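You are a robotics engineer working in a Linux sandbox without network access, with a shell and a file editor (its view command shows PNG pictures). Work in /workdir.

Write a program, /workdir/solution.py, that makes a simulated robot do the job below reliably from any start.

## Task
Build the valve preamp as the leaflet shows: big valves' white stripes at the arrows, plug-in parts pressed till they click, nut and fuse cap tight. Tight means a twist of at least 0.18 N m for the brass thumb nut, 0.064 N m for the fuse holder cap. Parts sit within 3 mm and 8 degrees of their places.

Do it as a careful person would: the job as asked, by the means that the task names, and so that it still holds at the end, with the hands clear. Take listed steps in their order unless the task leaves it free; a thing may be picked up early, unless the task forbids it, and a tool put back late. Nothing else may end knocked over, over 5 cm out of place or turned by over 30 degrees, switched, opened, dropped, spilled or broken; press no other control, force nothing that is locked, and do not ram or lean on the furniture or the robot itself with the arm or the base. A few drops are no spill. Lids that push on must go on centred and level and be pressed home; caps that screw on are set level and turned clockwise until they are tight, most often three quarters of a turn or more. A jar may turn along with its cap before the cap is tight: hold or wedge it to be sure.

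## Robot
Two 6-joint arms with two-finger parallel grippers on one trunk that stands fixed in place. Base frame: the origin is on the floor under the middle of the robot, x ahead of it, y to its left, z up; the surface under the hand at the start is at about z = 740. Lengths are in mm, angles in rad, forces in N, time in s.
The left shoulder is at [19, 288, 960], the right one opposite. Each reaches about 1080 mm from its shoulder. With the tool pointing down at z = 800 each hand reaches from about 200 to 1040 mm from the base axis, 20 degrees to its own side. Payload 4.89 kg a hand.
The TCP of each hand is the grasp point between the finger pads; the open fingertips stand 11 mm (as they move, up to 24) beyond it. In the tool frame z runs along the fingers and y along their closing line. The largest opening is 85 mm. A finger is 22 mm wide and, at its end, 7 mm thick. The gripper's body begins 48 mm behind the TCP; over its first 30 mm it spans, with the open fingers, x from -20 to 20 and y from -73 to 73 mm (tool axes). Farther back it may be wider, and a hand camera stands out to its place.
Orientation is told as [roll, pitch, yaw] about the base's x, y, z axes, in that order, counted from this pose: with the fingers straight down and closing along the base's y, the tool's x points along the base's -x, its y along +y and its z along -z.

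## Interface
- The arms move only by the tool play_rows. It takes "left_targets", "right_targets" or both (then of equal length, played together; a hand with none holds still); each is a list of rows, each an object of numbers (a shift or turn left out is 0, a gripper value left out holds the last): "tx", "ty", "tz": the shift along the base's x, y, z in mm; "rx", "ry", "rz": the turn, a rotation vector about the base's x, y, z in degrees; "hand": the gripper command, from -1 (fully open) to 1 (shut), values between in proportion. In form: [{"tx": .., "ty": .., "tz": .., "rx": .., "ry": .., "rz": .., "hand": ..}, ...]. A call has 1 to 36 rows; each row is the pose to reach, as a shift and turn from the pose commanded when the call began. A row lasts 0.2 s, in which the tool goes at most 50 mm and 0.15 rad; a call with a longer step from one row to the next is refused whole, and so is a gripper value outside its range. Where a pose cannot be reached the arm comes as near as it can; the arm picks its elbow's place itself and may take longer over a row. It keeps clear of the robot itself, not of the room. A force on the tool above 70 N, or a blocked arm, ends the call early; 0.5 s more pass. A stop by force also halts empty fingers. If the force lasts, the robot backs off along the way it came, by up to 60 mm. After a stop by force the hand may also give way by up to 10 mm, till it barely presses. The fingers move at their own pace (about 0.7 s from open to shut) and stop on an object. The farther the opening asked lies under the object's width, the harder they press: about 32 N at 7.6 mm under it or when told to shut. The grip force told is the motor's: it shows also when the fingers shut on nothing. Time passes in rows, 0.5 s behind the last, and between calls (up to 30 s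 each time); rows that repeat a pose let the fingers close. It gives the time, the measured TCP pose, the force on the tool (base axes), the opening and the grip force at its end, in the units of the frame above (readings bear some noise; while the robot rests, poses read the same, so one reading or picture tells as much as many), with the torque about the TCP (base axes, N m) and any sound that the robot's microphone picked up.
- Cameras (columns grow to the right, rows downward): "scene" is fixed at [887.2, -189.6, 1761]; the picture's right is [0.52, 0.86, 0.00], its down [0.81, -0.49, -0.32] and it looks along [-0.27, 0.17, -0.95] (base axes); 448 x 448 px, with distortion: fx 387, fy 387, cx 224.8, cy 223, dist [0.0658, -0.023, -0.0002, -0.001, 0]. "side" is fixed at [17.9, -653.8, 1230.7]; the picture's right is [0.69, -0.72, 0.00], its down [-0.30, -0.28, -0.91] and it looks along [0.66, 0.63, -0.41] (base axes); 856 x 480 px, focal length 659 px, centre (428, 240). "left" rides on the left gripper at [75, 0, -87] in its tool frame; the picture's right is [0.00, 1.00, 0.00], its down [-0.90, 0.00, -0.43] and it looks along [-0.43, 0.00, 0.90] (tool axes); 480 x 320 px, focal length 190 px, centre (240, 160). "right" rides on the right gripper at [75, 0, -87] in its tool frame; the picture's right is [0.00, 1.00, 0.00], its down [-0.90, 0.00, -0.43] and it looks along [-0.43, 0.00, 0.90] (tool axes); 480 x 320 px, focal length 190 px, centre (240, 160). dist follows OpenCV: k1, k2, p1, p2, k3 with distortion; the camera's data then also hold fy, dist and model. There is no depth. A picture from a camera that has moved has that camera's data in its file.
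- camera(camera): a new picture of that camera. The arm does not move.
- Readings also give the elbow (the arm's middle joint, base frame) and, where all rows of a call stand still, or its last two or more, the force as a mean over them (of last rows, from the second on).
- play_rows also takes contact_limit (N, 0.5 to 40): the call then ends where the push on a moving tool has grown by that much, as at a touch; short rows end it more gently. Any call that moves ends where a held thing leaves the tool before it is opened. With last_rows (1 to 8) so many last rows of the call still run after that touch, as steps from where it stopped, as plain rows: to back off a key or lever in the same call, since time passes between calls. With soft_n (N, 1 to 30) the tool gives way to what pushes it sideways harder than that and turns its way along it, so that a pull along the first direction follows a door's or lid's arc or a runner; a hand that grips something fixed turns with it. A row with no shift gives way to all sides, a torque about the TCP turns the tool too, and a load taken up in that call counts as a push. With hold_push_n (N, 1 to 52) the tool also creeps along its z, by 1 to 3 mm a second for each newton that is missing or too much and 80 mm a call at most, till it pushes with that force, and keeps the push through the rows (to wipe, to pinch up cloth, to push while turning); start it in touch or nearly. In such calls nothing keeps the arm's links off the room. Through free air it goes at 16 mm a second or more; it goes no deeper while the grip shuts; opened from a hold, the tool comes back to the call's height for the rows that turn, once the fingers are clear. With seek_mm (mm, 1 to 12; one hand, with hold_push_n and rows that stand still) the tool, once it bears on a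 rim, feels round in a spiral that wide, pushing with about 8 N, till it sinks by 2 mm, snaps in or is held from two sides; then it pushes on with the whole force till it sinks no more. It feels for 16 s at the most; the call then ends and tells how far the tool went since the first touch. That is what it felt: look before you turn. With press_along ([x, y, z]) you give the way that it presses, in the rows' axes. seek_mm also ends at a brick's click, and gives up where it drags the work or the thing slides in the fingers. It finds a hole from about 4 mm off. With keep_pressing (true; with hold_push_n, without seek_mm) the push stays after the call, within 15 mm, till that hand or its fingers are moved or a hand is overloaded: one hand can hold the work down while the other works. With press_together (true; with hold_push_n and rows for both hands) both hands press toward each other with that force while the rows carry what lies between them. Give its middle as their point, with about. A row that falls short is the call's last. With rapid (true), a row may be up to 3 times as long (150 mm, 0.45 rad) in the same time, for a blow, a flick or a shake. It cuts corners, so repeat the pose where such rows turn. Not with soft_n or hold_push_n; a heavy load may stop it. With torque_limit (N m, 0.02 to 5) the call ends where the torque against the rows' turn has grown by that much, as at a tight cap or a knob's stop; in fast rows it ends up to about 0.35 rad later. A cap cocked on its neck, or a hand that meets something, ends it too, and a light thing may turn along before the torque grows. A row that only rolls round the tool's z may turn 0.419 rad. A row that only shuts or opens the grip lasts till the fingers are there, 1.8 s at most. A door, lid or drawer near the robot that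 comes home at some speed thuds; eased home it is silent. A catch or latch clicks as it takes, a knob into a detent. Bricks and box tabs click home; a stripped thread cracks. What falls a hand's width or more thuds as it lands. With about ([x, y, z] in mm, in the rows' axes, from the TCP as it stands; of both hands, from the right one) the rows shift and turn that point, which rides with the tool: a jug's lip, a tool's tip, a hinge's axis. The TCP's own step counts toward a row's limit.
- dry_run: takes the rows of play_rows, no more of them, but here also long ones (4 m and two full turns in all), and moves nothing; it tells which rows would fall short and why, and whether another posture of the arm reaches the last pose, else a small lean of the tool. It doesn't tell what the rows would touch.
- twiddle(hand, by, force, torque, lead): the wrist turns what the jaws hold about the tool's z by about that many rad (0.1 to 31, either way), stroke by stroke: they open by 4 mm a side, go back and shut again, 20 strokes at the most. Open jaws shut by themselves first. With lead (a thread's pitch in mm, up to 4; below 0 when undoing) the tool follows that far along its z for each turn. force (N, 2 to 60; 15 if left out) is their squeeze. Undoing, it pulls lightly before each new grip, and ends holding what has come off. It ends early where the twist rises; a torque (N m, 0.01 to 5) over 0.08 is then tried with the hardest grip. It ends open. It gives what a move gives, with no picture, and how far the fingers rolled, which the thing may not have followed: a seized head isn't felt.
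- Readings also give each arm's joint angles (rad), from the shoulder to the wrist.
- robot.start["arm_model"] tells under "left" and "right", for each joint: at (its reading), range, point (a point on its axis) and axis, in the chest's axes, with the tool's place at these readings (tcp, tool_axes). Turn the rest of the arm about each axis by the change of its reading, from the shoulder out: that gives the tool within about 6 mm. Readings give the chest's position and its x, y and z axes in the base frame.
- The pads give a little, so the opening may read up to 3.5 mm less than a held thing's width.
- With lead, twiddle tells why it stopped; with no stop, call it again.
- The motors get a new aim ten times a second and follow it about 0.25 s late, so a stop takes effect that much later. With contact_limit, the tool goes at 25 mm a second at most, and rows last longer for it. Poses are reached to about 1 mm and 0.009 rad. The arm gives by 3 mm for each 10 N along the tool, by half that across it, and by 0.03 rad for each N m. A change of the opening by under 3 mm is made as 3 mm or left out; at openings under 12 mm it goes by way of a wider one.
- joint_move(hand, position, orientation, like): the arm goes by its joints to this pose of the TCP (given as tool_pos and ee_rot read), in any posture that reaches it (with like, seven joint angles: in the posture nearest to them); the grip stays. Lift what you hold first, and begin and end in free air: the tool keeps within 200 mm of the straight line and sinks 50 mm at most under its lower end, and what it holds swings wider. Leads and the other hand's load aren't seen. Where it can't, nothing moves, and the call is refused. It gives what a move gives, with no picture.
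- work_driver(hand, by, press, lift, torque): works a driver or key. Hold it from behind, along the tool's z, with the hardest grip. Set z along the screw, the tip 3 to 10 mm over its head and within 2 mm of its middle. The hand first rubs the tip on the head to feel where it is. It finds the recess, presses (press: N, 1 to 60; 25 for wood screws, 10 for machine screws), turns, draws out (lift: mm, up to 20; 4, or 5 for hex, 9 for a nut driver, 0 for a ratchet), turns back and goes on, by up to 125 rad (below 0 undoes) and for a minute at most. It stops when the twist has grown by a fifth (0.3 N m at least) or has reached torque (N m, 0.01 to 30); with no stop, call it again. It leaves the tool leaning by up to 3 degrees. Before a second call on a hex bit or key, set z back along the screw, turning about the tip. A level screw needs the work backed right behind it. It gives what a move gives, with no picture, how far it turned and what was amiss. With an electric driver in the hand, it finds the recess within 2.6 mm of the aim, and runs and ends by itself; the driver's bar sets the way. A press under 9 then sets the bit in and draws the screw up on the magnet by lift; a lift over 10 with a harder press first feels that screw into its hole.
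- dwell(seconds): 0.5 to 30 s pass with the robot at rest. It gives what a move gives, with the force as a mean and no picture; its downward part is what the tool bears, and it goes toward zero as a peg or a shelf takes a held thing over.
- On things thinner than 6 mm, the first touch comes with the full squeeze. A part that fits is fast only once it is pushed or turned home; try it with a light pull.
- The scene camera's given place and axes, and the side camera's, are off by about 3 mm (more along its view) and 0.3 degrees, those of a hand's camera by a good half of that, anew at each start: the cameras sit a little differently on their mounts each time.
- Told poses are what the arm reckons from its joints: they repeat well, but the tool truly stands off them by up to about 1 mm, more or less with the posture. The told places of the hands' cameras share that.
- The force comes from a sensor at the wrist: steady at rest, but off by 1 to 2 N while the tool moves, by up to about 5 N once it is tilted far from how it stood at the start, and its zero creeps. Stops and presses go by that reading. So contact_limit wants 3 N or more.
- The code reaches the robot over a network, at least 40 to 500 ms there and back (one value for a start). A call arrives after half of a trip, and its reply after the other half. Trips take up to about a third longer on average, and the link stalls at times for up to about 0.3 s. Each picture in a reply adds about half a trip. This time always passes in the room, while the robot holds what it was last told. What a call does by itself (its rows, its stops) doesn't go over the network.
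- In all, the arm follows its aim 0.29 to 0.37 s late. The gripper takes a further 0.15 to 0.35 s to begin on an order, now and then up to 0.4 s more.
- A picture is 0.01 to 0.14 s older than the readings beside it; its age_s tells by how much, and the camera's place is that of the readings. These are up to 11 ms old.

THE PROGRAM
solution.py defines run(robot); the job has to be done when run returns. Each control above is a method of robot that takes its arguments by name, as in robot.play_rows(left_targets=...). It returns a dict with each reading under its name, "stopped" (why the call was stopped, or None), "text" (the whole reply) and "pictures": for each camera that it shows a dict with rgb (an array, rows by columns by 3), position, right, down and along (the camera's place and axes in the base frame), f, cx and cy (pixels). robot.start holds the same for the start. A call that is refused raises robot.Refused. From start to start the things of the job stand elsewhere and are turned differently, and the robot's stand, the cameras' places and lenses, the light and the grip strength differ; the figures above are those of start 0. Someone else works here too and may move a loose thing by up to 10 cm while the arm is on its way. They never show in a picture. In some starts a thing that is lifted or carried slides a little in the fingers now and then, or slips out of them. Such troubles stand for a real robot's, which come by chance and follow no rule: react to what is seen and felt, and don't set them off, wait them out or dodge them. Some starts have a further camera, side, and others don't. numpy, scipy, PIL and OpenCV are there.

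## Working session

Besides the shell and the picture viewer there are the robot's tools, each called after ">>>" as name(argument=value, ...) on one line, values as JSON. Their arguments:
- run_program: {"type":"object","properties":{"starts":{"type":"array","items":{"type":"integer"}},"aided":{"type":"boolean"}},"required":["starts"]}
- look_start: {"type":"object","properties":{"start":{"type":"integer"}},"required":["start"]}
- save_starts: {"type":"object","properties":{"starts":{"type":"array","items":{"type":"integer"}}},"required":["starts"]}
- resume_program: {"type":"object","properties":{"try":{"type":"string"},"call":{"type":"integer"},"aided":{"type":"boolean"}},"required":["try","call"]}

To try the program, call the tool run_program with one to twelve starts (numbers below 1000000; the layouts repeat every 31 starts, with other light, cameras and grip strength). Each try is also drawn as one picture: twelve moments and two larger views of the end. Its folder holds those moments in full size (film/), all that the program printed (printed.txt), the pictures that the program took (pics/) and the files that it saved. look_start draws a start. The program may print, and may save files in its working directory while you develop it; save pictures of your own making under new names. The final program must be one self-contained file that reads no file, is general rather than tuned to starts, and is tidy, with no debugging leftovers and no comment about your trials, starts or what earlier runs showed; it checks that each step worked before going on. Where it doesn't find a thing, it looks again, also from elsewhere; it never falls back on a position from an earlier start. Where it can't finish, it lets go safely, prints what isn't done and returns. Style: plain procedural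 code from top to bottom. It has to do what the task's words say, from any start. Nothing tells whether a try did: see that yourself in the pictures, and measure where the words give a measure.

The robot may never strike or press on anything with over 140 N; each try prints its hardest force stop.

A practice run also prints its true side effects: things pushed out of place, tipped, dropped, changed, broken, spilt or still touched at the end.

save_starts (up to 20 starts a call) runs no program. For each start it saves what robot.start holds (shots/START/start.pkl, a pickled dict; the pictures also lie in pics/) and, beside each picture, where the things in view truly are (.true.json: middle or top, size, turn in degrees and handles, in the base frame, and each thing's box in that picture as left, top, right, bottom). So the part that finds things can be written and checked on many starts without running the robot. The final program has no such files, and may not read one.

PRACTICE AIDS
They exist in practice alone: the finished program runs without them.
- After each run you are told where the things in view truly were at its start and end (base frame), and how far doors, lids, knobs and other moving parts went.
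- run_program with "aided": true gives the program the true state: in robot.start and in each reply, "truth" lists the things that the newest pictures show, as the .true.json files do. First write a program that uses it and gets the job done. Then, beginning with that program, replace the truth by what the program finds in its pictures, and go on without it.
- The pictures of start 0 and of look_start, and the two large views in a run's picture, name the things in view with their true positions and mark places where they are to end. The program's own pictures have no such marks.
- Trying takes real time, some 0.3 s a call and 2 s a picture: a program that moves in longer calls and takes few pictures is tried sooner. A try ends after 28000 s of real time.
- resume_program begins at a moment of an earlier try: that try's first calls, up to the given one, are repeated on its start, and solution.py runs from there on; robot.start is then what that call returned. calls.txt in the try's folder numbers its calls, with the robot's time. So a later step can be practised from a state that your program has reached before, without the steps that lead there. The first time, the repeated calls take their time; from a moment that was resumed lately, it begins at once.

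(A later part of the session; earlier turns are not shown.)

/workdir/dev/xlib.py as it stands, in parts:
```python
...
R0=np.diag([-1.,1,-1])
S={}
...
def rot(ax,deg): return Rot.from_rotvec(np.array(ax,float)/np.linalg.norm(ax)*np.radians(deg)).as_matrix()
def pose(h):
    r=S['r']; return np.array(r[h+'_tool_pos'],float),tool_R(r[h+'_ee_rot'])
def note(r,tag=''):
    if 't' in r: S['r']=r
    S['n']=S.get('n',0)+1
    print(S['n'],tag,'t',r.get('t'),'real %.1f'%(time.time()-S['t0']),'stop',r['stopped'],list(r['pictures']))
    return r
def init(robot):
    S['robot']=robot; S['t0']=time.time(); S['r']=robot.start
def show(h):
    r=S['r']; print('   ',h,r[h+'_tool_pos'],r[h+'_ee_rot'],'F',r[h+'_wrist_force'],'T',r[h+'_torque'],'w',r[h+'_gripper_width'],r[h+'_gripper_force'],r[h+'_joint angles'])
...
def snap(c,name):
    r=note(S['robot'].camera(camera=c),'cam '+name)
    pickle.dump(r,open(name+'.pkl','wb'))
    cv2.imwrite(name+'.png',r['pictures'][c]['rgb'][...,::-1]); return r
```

>>> run_program(starts=[0], aided=true)

```text
start 0: the program ran to its end; ended at 26 s after 23 calls; force stops 0; side effects: none; picture: runs/004_start0/film.png
truly, at the start (base frame, mm): preamp chassis middle [664.0, -10.0, 800.0], turned -89.0 degrees; rubber transformer pad middle [736.0, 211.0, 763.0], turned -89.0 degrees; ring transformer middle [533.0, 215.0, 764.0], turned 138.0 degrees; steel clamp disc middle [734.0, 311.0, 764.0], turned -89.0 degrees; cartridge fuse middle [523.0, 78.0, 765.0], turned -89.0 degrees; brass thumb nut middle [626.0, 276.0, 755.0], turned -175.0 degrees; rectifier valve middle [758.0, -328.0, 768.0], turned 98.0 degrees; output valve middle [665.0, -201.0, 764.0], turned 69.0 degrees; output valve middle [671.0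, -374.0, 764.0], turned -178.0 degrees; small input valve middle [596.0, -230.0, 759.0], turned 140.0 degrees; valve shield middle [482.0, -104.0, 780.0], turned -92.0 degrees; small input valve middle [615.0, -265.0, 777.0], turned -12.0 degrees; valve shield middle [494.0, -336.0, 780.0], turned 23.0 degrees; filter capacitor middle [463.0, 254.0, 771.0], turned 168.0 degrees; filter capacitor middle [527.0, 364.0, 771.0], turned 98.0 degrees; fuse holder cap middle [545.0, -31.0, 761.0], turned -64.0 degrees
truly, at the end (base frame, mm): preamp chassis middle [664.0, -10.0, 800.0], turned -89.0 degrees; rubber transformer pad middle [736.0, 211.0, 763.0], turned -89.0 degrees; ring transformer middle [533.0, 215.0, 764.0], turned 138.0 degrees; steel clamp disc middle [734.0, 311.0, 764.0], turned -89.0 degrees; cartridge fuse middle [523.0, 78.0, 765.0], turned -89.0 degrees; brass thumb nut middle [626.0, 276.0, 755.0], turned -175.0 degrees; rectifier valve middle [758.0, -328.0, 768.0], turned 98.0 degrees; output valve middle [665.0, -201.0, 764.0], turned 69.0 degrees; output valve middle [671.0, -374.0, 764.0], turned -178.0 degrees; small input valve middle [596.0, -230.0, 759.0], turned 140.0 degrees; valve shield middle [482.0, -104.0, 780.0], turned -92.0 degrees; small input valve middle [615.0, -265.0, 777.0], turned -12.0 degrees; valve shield middle [494.0, -336.0, 780.0], turned 23.0 degrees; filter capacitor middle [463.0, 254.0, 771.0], turned 168.0 degrees; filter capacitor middle [527.0, 364.0, 771.0], turned 98.0 degrees; fuse holder cap middle [545.0, -31.0, 761.0], turned -64.0 degrees
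, -0.004, -0.002] F [0.3, 0.3, 0.5] T [-0.03, 0.05, -0.01] w 85.1 0.0 [0.305, 0.66, 0.0, 1.372, 2.035, 1.571, 0.307]
23 cam c2 t None real 32.3 stop None ['right']
taken
[{'name': 'preamp chassis', 'centre': [664.0, -10.0, 800.0], 'size': [300.0, 170.0, 102.0], 'yaw': -89.0, 'tilt': 0, 'foot_top_z': [749.0, 851.0]}, {'name': 'rubber transformer pad', 'centre': [736.0, 211.0, 763.0], 'size': [56.0, 53.0, 4.0], 'yaw': -89.0, 'tilt': 0, 'foot_top_z': [761.0, 765.0]}, {'name': 'ring transformer', 'centre': [533.0, 215.0, 764.0], 'size': [58.0, 58.0, 30.0], 'yaw': 138.0, 'tilt': 0, 'foot_top_z': [749.0, 779.0]}, {'name': 'steel clamp disc', 'centre': [734.0, 311.0, 764.0], 'size': [50.0, 48.0, 6.0], 'yaw': -89.0, 'tilt': 0, 'foot_top_z': [761.0, 767.0]}, {'name': 'cartridge fuse', 'centre': [523.0, 78.0, 765.0], 'size': [6.0, 6.0, 32.0], 'yaw': -89.0, 'tilt': 0, 'foot_top_z': [749.0, 781.0]}, {'name': 'brass thumb nut', 'centre': [626.0, 276.0, 755.0], 'size': [26.0, 26.0, 13.0], 'yaw': -175.0, 'tilt': 0, 'foot_top_z': [749.0, 762.0]}, {'name': 'rectifier valve', 'centre': [758.0, -328.0, 768.0], 'size': [42.0, 42.0, 104.0], 'yaw': 98.0, 'tilt': 84, 'foot_top_z': [734.0, 803.0]}, {'name': 'output valve', 'centre': [665.0, -201.0, 764.0], 'size': [31.0, 31.0, 90.0], 'yaw': 69.0, 'tilt': 91, 'foot_top_z': [742.0, 786.0]}, {'name': 'output valve', 'centre': [671.0, -374.0, 764.0], 'size': [31.0, 31.0, 90.0], 'yaw': -178.0, 'tilt': 91, 'foot_top_z': [745.0, 783.0]}, {'name': 'small input valve', 'centre': [596.0, -230.0, 759.0], 'size': [21.0, 21.0, 56.0], 'yaw': 140.0, 'tilt': 90, 'foot_top_z': [744.0, 774.0]}, {'name': 'valve shield', 'centre': [482.0, -104.0, 780.0], 'size': [29.0, 29.0, 62.0], 'yaw': -92.0, 'tilt': 0, 'foot_top_z': [749.0, 811.0]}, {'name': 'small input valve',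 'centre': [615.0, -265.0, 777.0], 'size': [21.0, 21.0, 56.0], 'yaw': -12.0, 'tilt': 0, 'foot_top_z': [749.0, 805.0]}, {'name': 'valve shield', 'centre': [494.0, -336.0, 780.0], 'size': [29.0, 29.0, 62.0], 'yaw': 23.0, 'tilt': 0, 'foot_top_z': [749.0, 811.0]}, {'name': 'filter capacitor', 'centre': [463.0, 254.0, 771.0], 'size': [25.0, 25.0, 44.0], 'yaw': 168.0, 'tilt': 0, 'foot_top_z': [749.0, 793.0]}, {'name': 'filter capacitor', 'centre': [527.0, 364.0, 771.0], 'size': [25.0, 25.0, 44.0], 'yaw': 98.0, 'tilt': 0, 'foot_top_z': [749.0, 793.0]}, {'name': 'fuse holder cap', 'centre': [545.0, -31.0, 761.0], 'size': [23.0, 23.0, 24.0], 'yaw': -64.0, 'tilt': 0, 'foot_top_z': [749.0, 773.0]}]
```

```bash
cd /workdir; cd runs/004_start0; python3 - <<'E'
import cv2,numpy as np
def L(n,s=2): 
    im=cv2.imread(n+'.png')[::-1,::-1]; return cv2.resize(im,None,fx=s,fy=s,interpolation=cv2.INTER_CUBIC)
cv2.imwrite('/workdir/tmp/a.png',np.vstack([np.hstack([L('l1'),L('l3')]),np.hstack([L('l2'),L('l5')]),np.hstack([L('l6'),L('l4')])]))
cv2.imwrite('/workdir/tmp/b.png',np.vstack([L('c1',3),L('c2',3)]))
E
grep -v "^\[" printed.txt | tail -36 | cut -c1-200
```

```text
dict_keys(['stopped', 'text', 't', 'left_tool_pos', 'left_ee_rot', 'left_wrist_force', 'left_torque', 'left_gripper_width', 'left_gripper_force', 'left_joint angles', 'left_elbow', 'right_tool_pos', '
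2 go right t 5.2 real 5.0 stop None []
    right [600.2, -10.9, 1080.0] [0.0, 0.0, 0.0] F [-0.1, -0.6, 0.5] T [0.1, -0.01, -0.01] w 85.1 0.0 [0.449, 0.419, 0.0, 1.218, 1.637, 1.571, 0.449]
3 go right t 7.0 real 7.0 stop None []
    right [750.3, 79.7, 999.9] [0.0, -0.609, -0.176] F [1.2, -2.3, -1.5] T [0.27, -0.03, 0.18] w 85.1 0.1 [0.581, 0.744, 0.0, 1.136, 2.349, 1.974, 0.66]
4 cam l0 t None real 7.8 stop None ['right']
5 go right t 8.7 real 9.5 stop None []
    right [857.6, 164.6, 976.1] [0.0, -0.611, -0.175] F [1.4, -2.4, -2.0] T [0.31, -0.03, 0.18] w 85.1 0.0 [0.595, 1.351, 0.0, 0.024, 1.84, 1.981, 0.67]
6 cam l1 t None real 10.2 stop None ['right']
7 go right t 10.4 real 11.8 stop None []
    right [867.5, 60.2, 971.4] [0.004, -0.613, -0.176] F [1.2, -2.0, -2.2] T [0.22, -0.07, 0.15] w 85.1 0.1 [0.483, 0.99, 0.0, 0.768, 2.267, 1.929, 0.565]
8 cam l2 t None real 12.8 stop None ['right']
9 go right t 11.9 real 14.3 stop None []
    right [845.0, -70.3, 969.5] [0.003, -0.614, -0.174] F [0.9, -2.3, -2.5] T [0.26, -0.13, 0.18] w 85.1 0.1 [0.342, 0.752, 0.0, 1.227, 2.531, 1.857, 0.435]
10 cam l3 t None real 15.0 stop None ['right']
11 go right t 13.4 real 16.5 stop None []
    right [805.1, -69.4, 884.7] [-0.005, -0.607, -0.175] F [1.4, -2.1, -2.0] T [0.25, -0.02, 0.15] w 85.1 0.1 [0.365, 0.78, 0.0, 1.415, 2.731, 1.871, 0.457]
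12 cam l4 t None real 17.2 stop None ['right']
13 go right t 14.8 real 18.7 stop None []
    right [826.1, 60.5, 885.1] [-0.003, -0.613, -0.167] F [0.9, -2.3, -1.9] T [0.28, -0.11, 0.19] w 85.1 0.0 [0.51, 0.972, 0.0, 1.03, 2.501, 1.943, 0.583]
14 cam l5 t None real 19.5 stop None ['right']
15 go right t 16.4 real 21.0 stop None []
    right [850.3, 189.3, 885.0] [-0.002, -0.613, -0.178] F [0.5, -2.7, -2.1] T [0.31, -0.16, 0.21] w 85.1 0.1 [0.623, 1.398, 0.0, 0.157, 2.009, 1.997, 0.702]
16 cam l6 t None real 22.1 stop None ['right']
17 go right t 18.7 real 24.3 stop None []
    right [700.1, -10.1, 1000.2] [0.005, -0.613, -0.175] F [1.0, -1.9, -2.4] T [0.22, -0.12, 0.14] w 85.1 0.0 [0.508, 0.525, 0.0, 1.517, 2.543, 1.937, 0.585]
18 go right t 21.4 real 26.4 stop None []
    right [664.3, -9.1, 919.2] [0.0, 0.007, -0.003] F [0.4, 0.3, 0.4] T [-0.02, 0.05, 0.0] w 85.1 0.0 [0.412, 0.639, 0.0, 1.295, 1.927, 1.569, 0.415]
19 cam c0 t None real 27.3 stop None ['right']
20 go right t 23.5 real 28.7 stop None []
    right [700.2, 59.2, 880.8] [-0.003, -0.001, 0.005] F [0.1, 0.1, 0.3] T [-0.01, 0.0, 0.0] w 85.1 0.1 [0.475, 0.838, 0.0, 1.049, 1.887, 1.574, 0.471]
21 cam c1 t None real 29.7 stop None ['right']
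22 go right t 26.0 real 31.6 stop None []
    right [699.2, -78.3, 880.1] [0.002, -0.004, -0.002] F [0.3, 0.3, 0.5] T [-0.03, 0.05, -0.01] w 85.1 0.0 [0.305, 0.66, 0.0, 1.372, 2.035, 1.571, 0.307]
23 cam c2 t None real 32.3 stop None ['right']
taken
```

View /workdir/tmp/a.png

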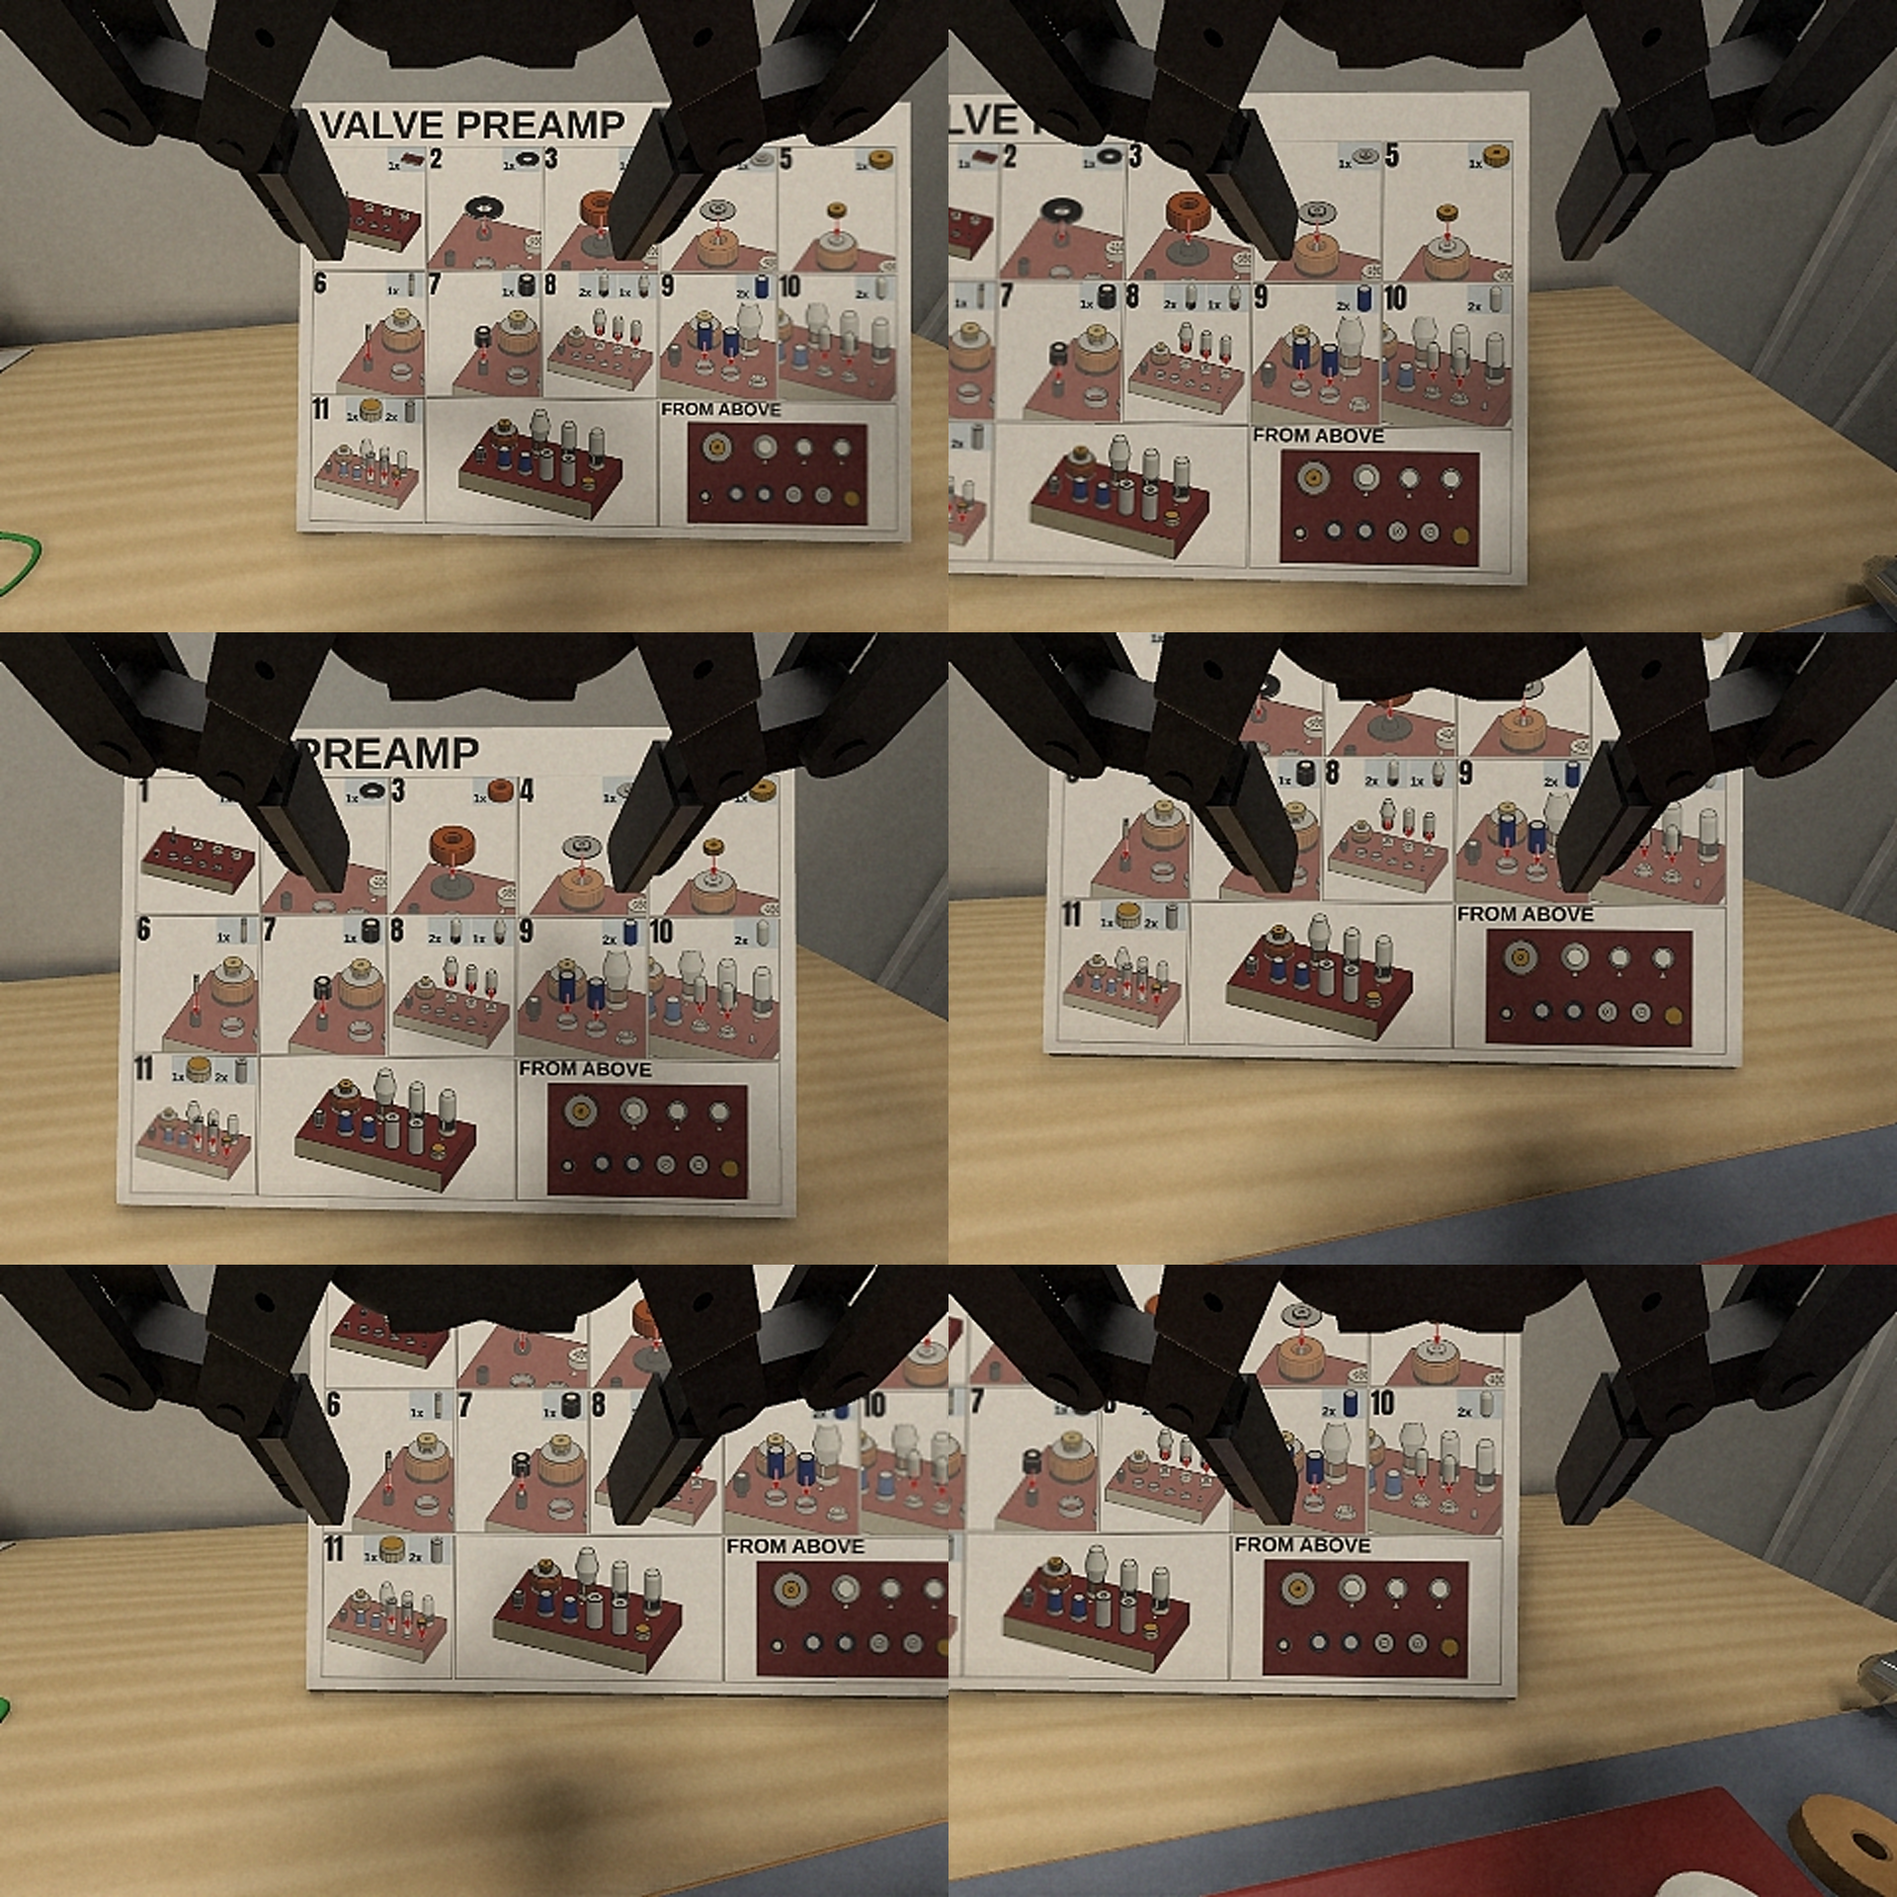

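View /workdir/tmp/b.png

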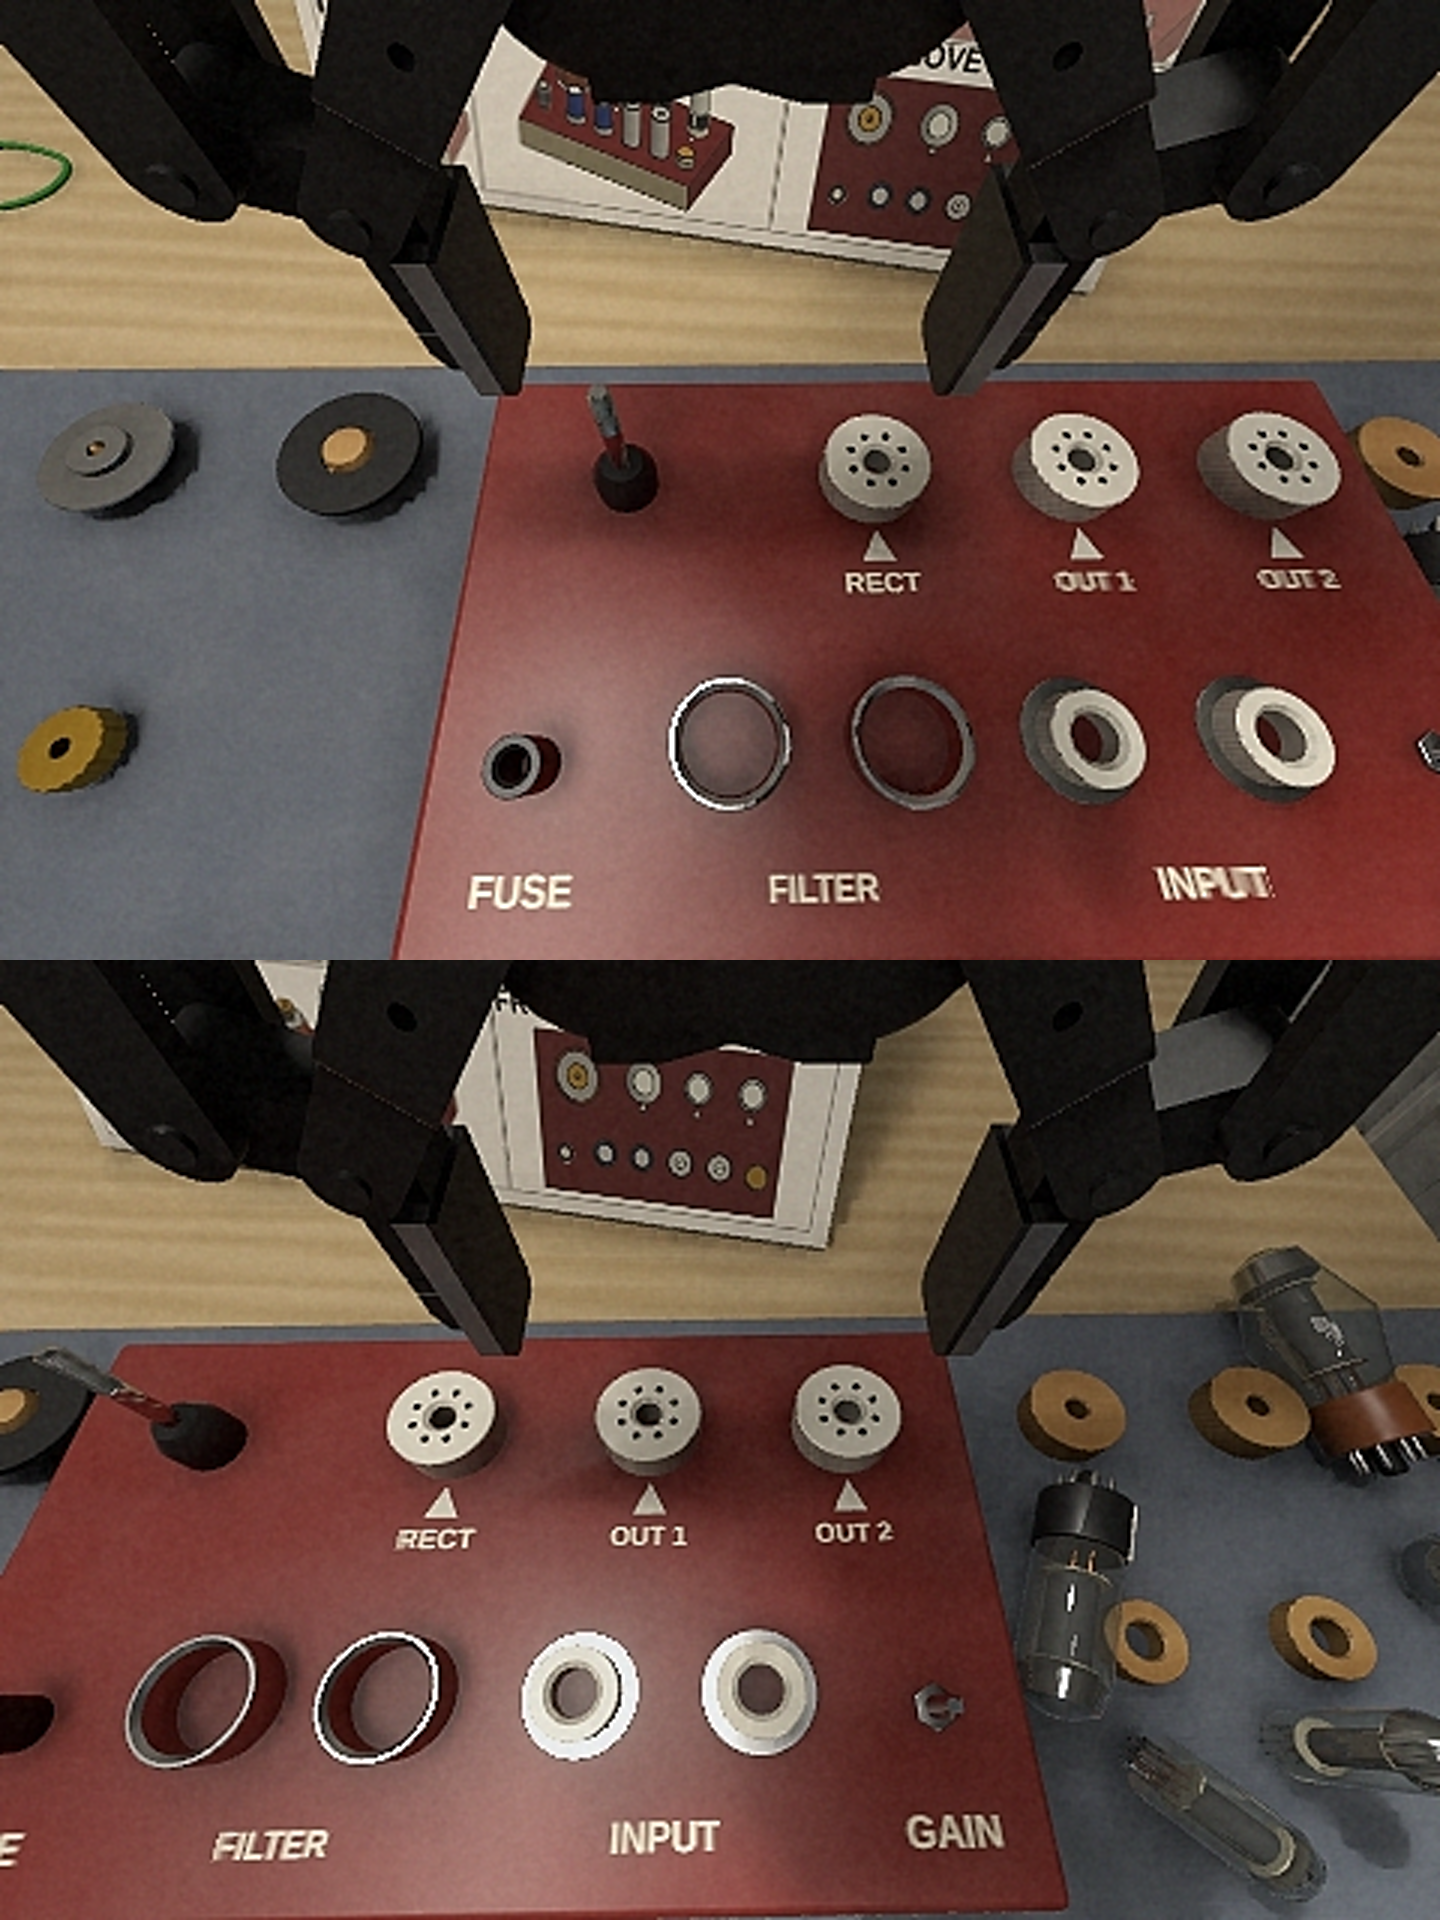

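```bash
cd /workdir
cat >> dev/xlib.py <<'E'
def go2(T,hand=None,step=45,astep=0.14,hold=0,**kw):
    n=1; D={}
    for h,(p,R) in T.items():
        p0,Ra=pose(h); rv=Rot.from_matrix(R@Ra.T).as_rotvec(); d=np.array(p,float)-p0
        n=int(max(n,np.ceil(np.linalg.norm(d)/step),np.ceil(np.linalg.norm(rv)/astep))); D[h]=(d,rv)
    A={}
    for h,(d,rv) in D.items():
        rows=[]
        for i in range(1,n+1+hold):
            a=min(1,i/n); t=d*a; w=np.degrees(rv*a)
            row=dict(tx=t[0],ty=t[1],tz=t[2],rx=w[0],ry=w[1],rz=w[2])
            if hand is not None: row['hand']=hand
            rows.append({k:float(v) for k,v in row.items()})
        A[h+'_targets']=rows
    r=note(S['robot'].play_rows(**A,**kw),'go2')
    for h in T: show(h)
    return r
def things(name): return [t for t in S['robot'].start['truth'] if t['name']==name]
CAM=np.array([75.,0,-87])
E
cat > dev/x2.py <<'E'
def run(robot):
    init(robot)
    pickle.dump(robot.start,open('start.pkl','wb'))
    pad=things('rubber transformer pad')[0]; a=pad['yaw']+90
    Z=rot([0,0,1],a); o=np.array(pad['centre'])-Z@[75,220,0]; o[2]=749
    R=Z@rot([0,1,0],10)@R0
    k=0
    for i,x in enumerate([-150,-10,130]):
        for y in ([380,240,100] if i%2==0 else [100,240,380]):
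            T={'left':(o+Z@[x,y,290]-R@CAM,R),'right':(o+Z@[x,y-510,290]-R@CAM,R)}
            go2(T,hold=1)
            for h in T: snap(h,'s%02d'%k); k+=1
    snap('scene','scene')
    print('x'*3000)
E
cat dev/xlib.py dev/x2.py > solution.py
```

```text
(no output)
```

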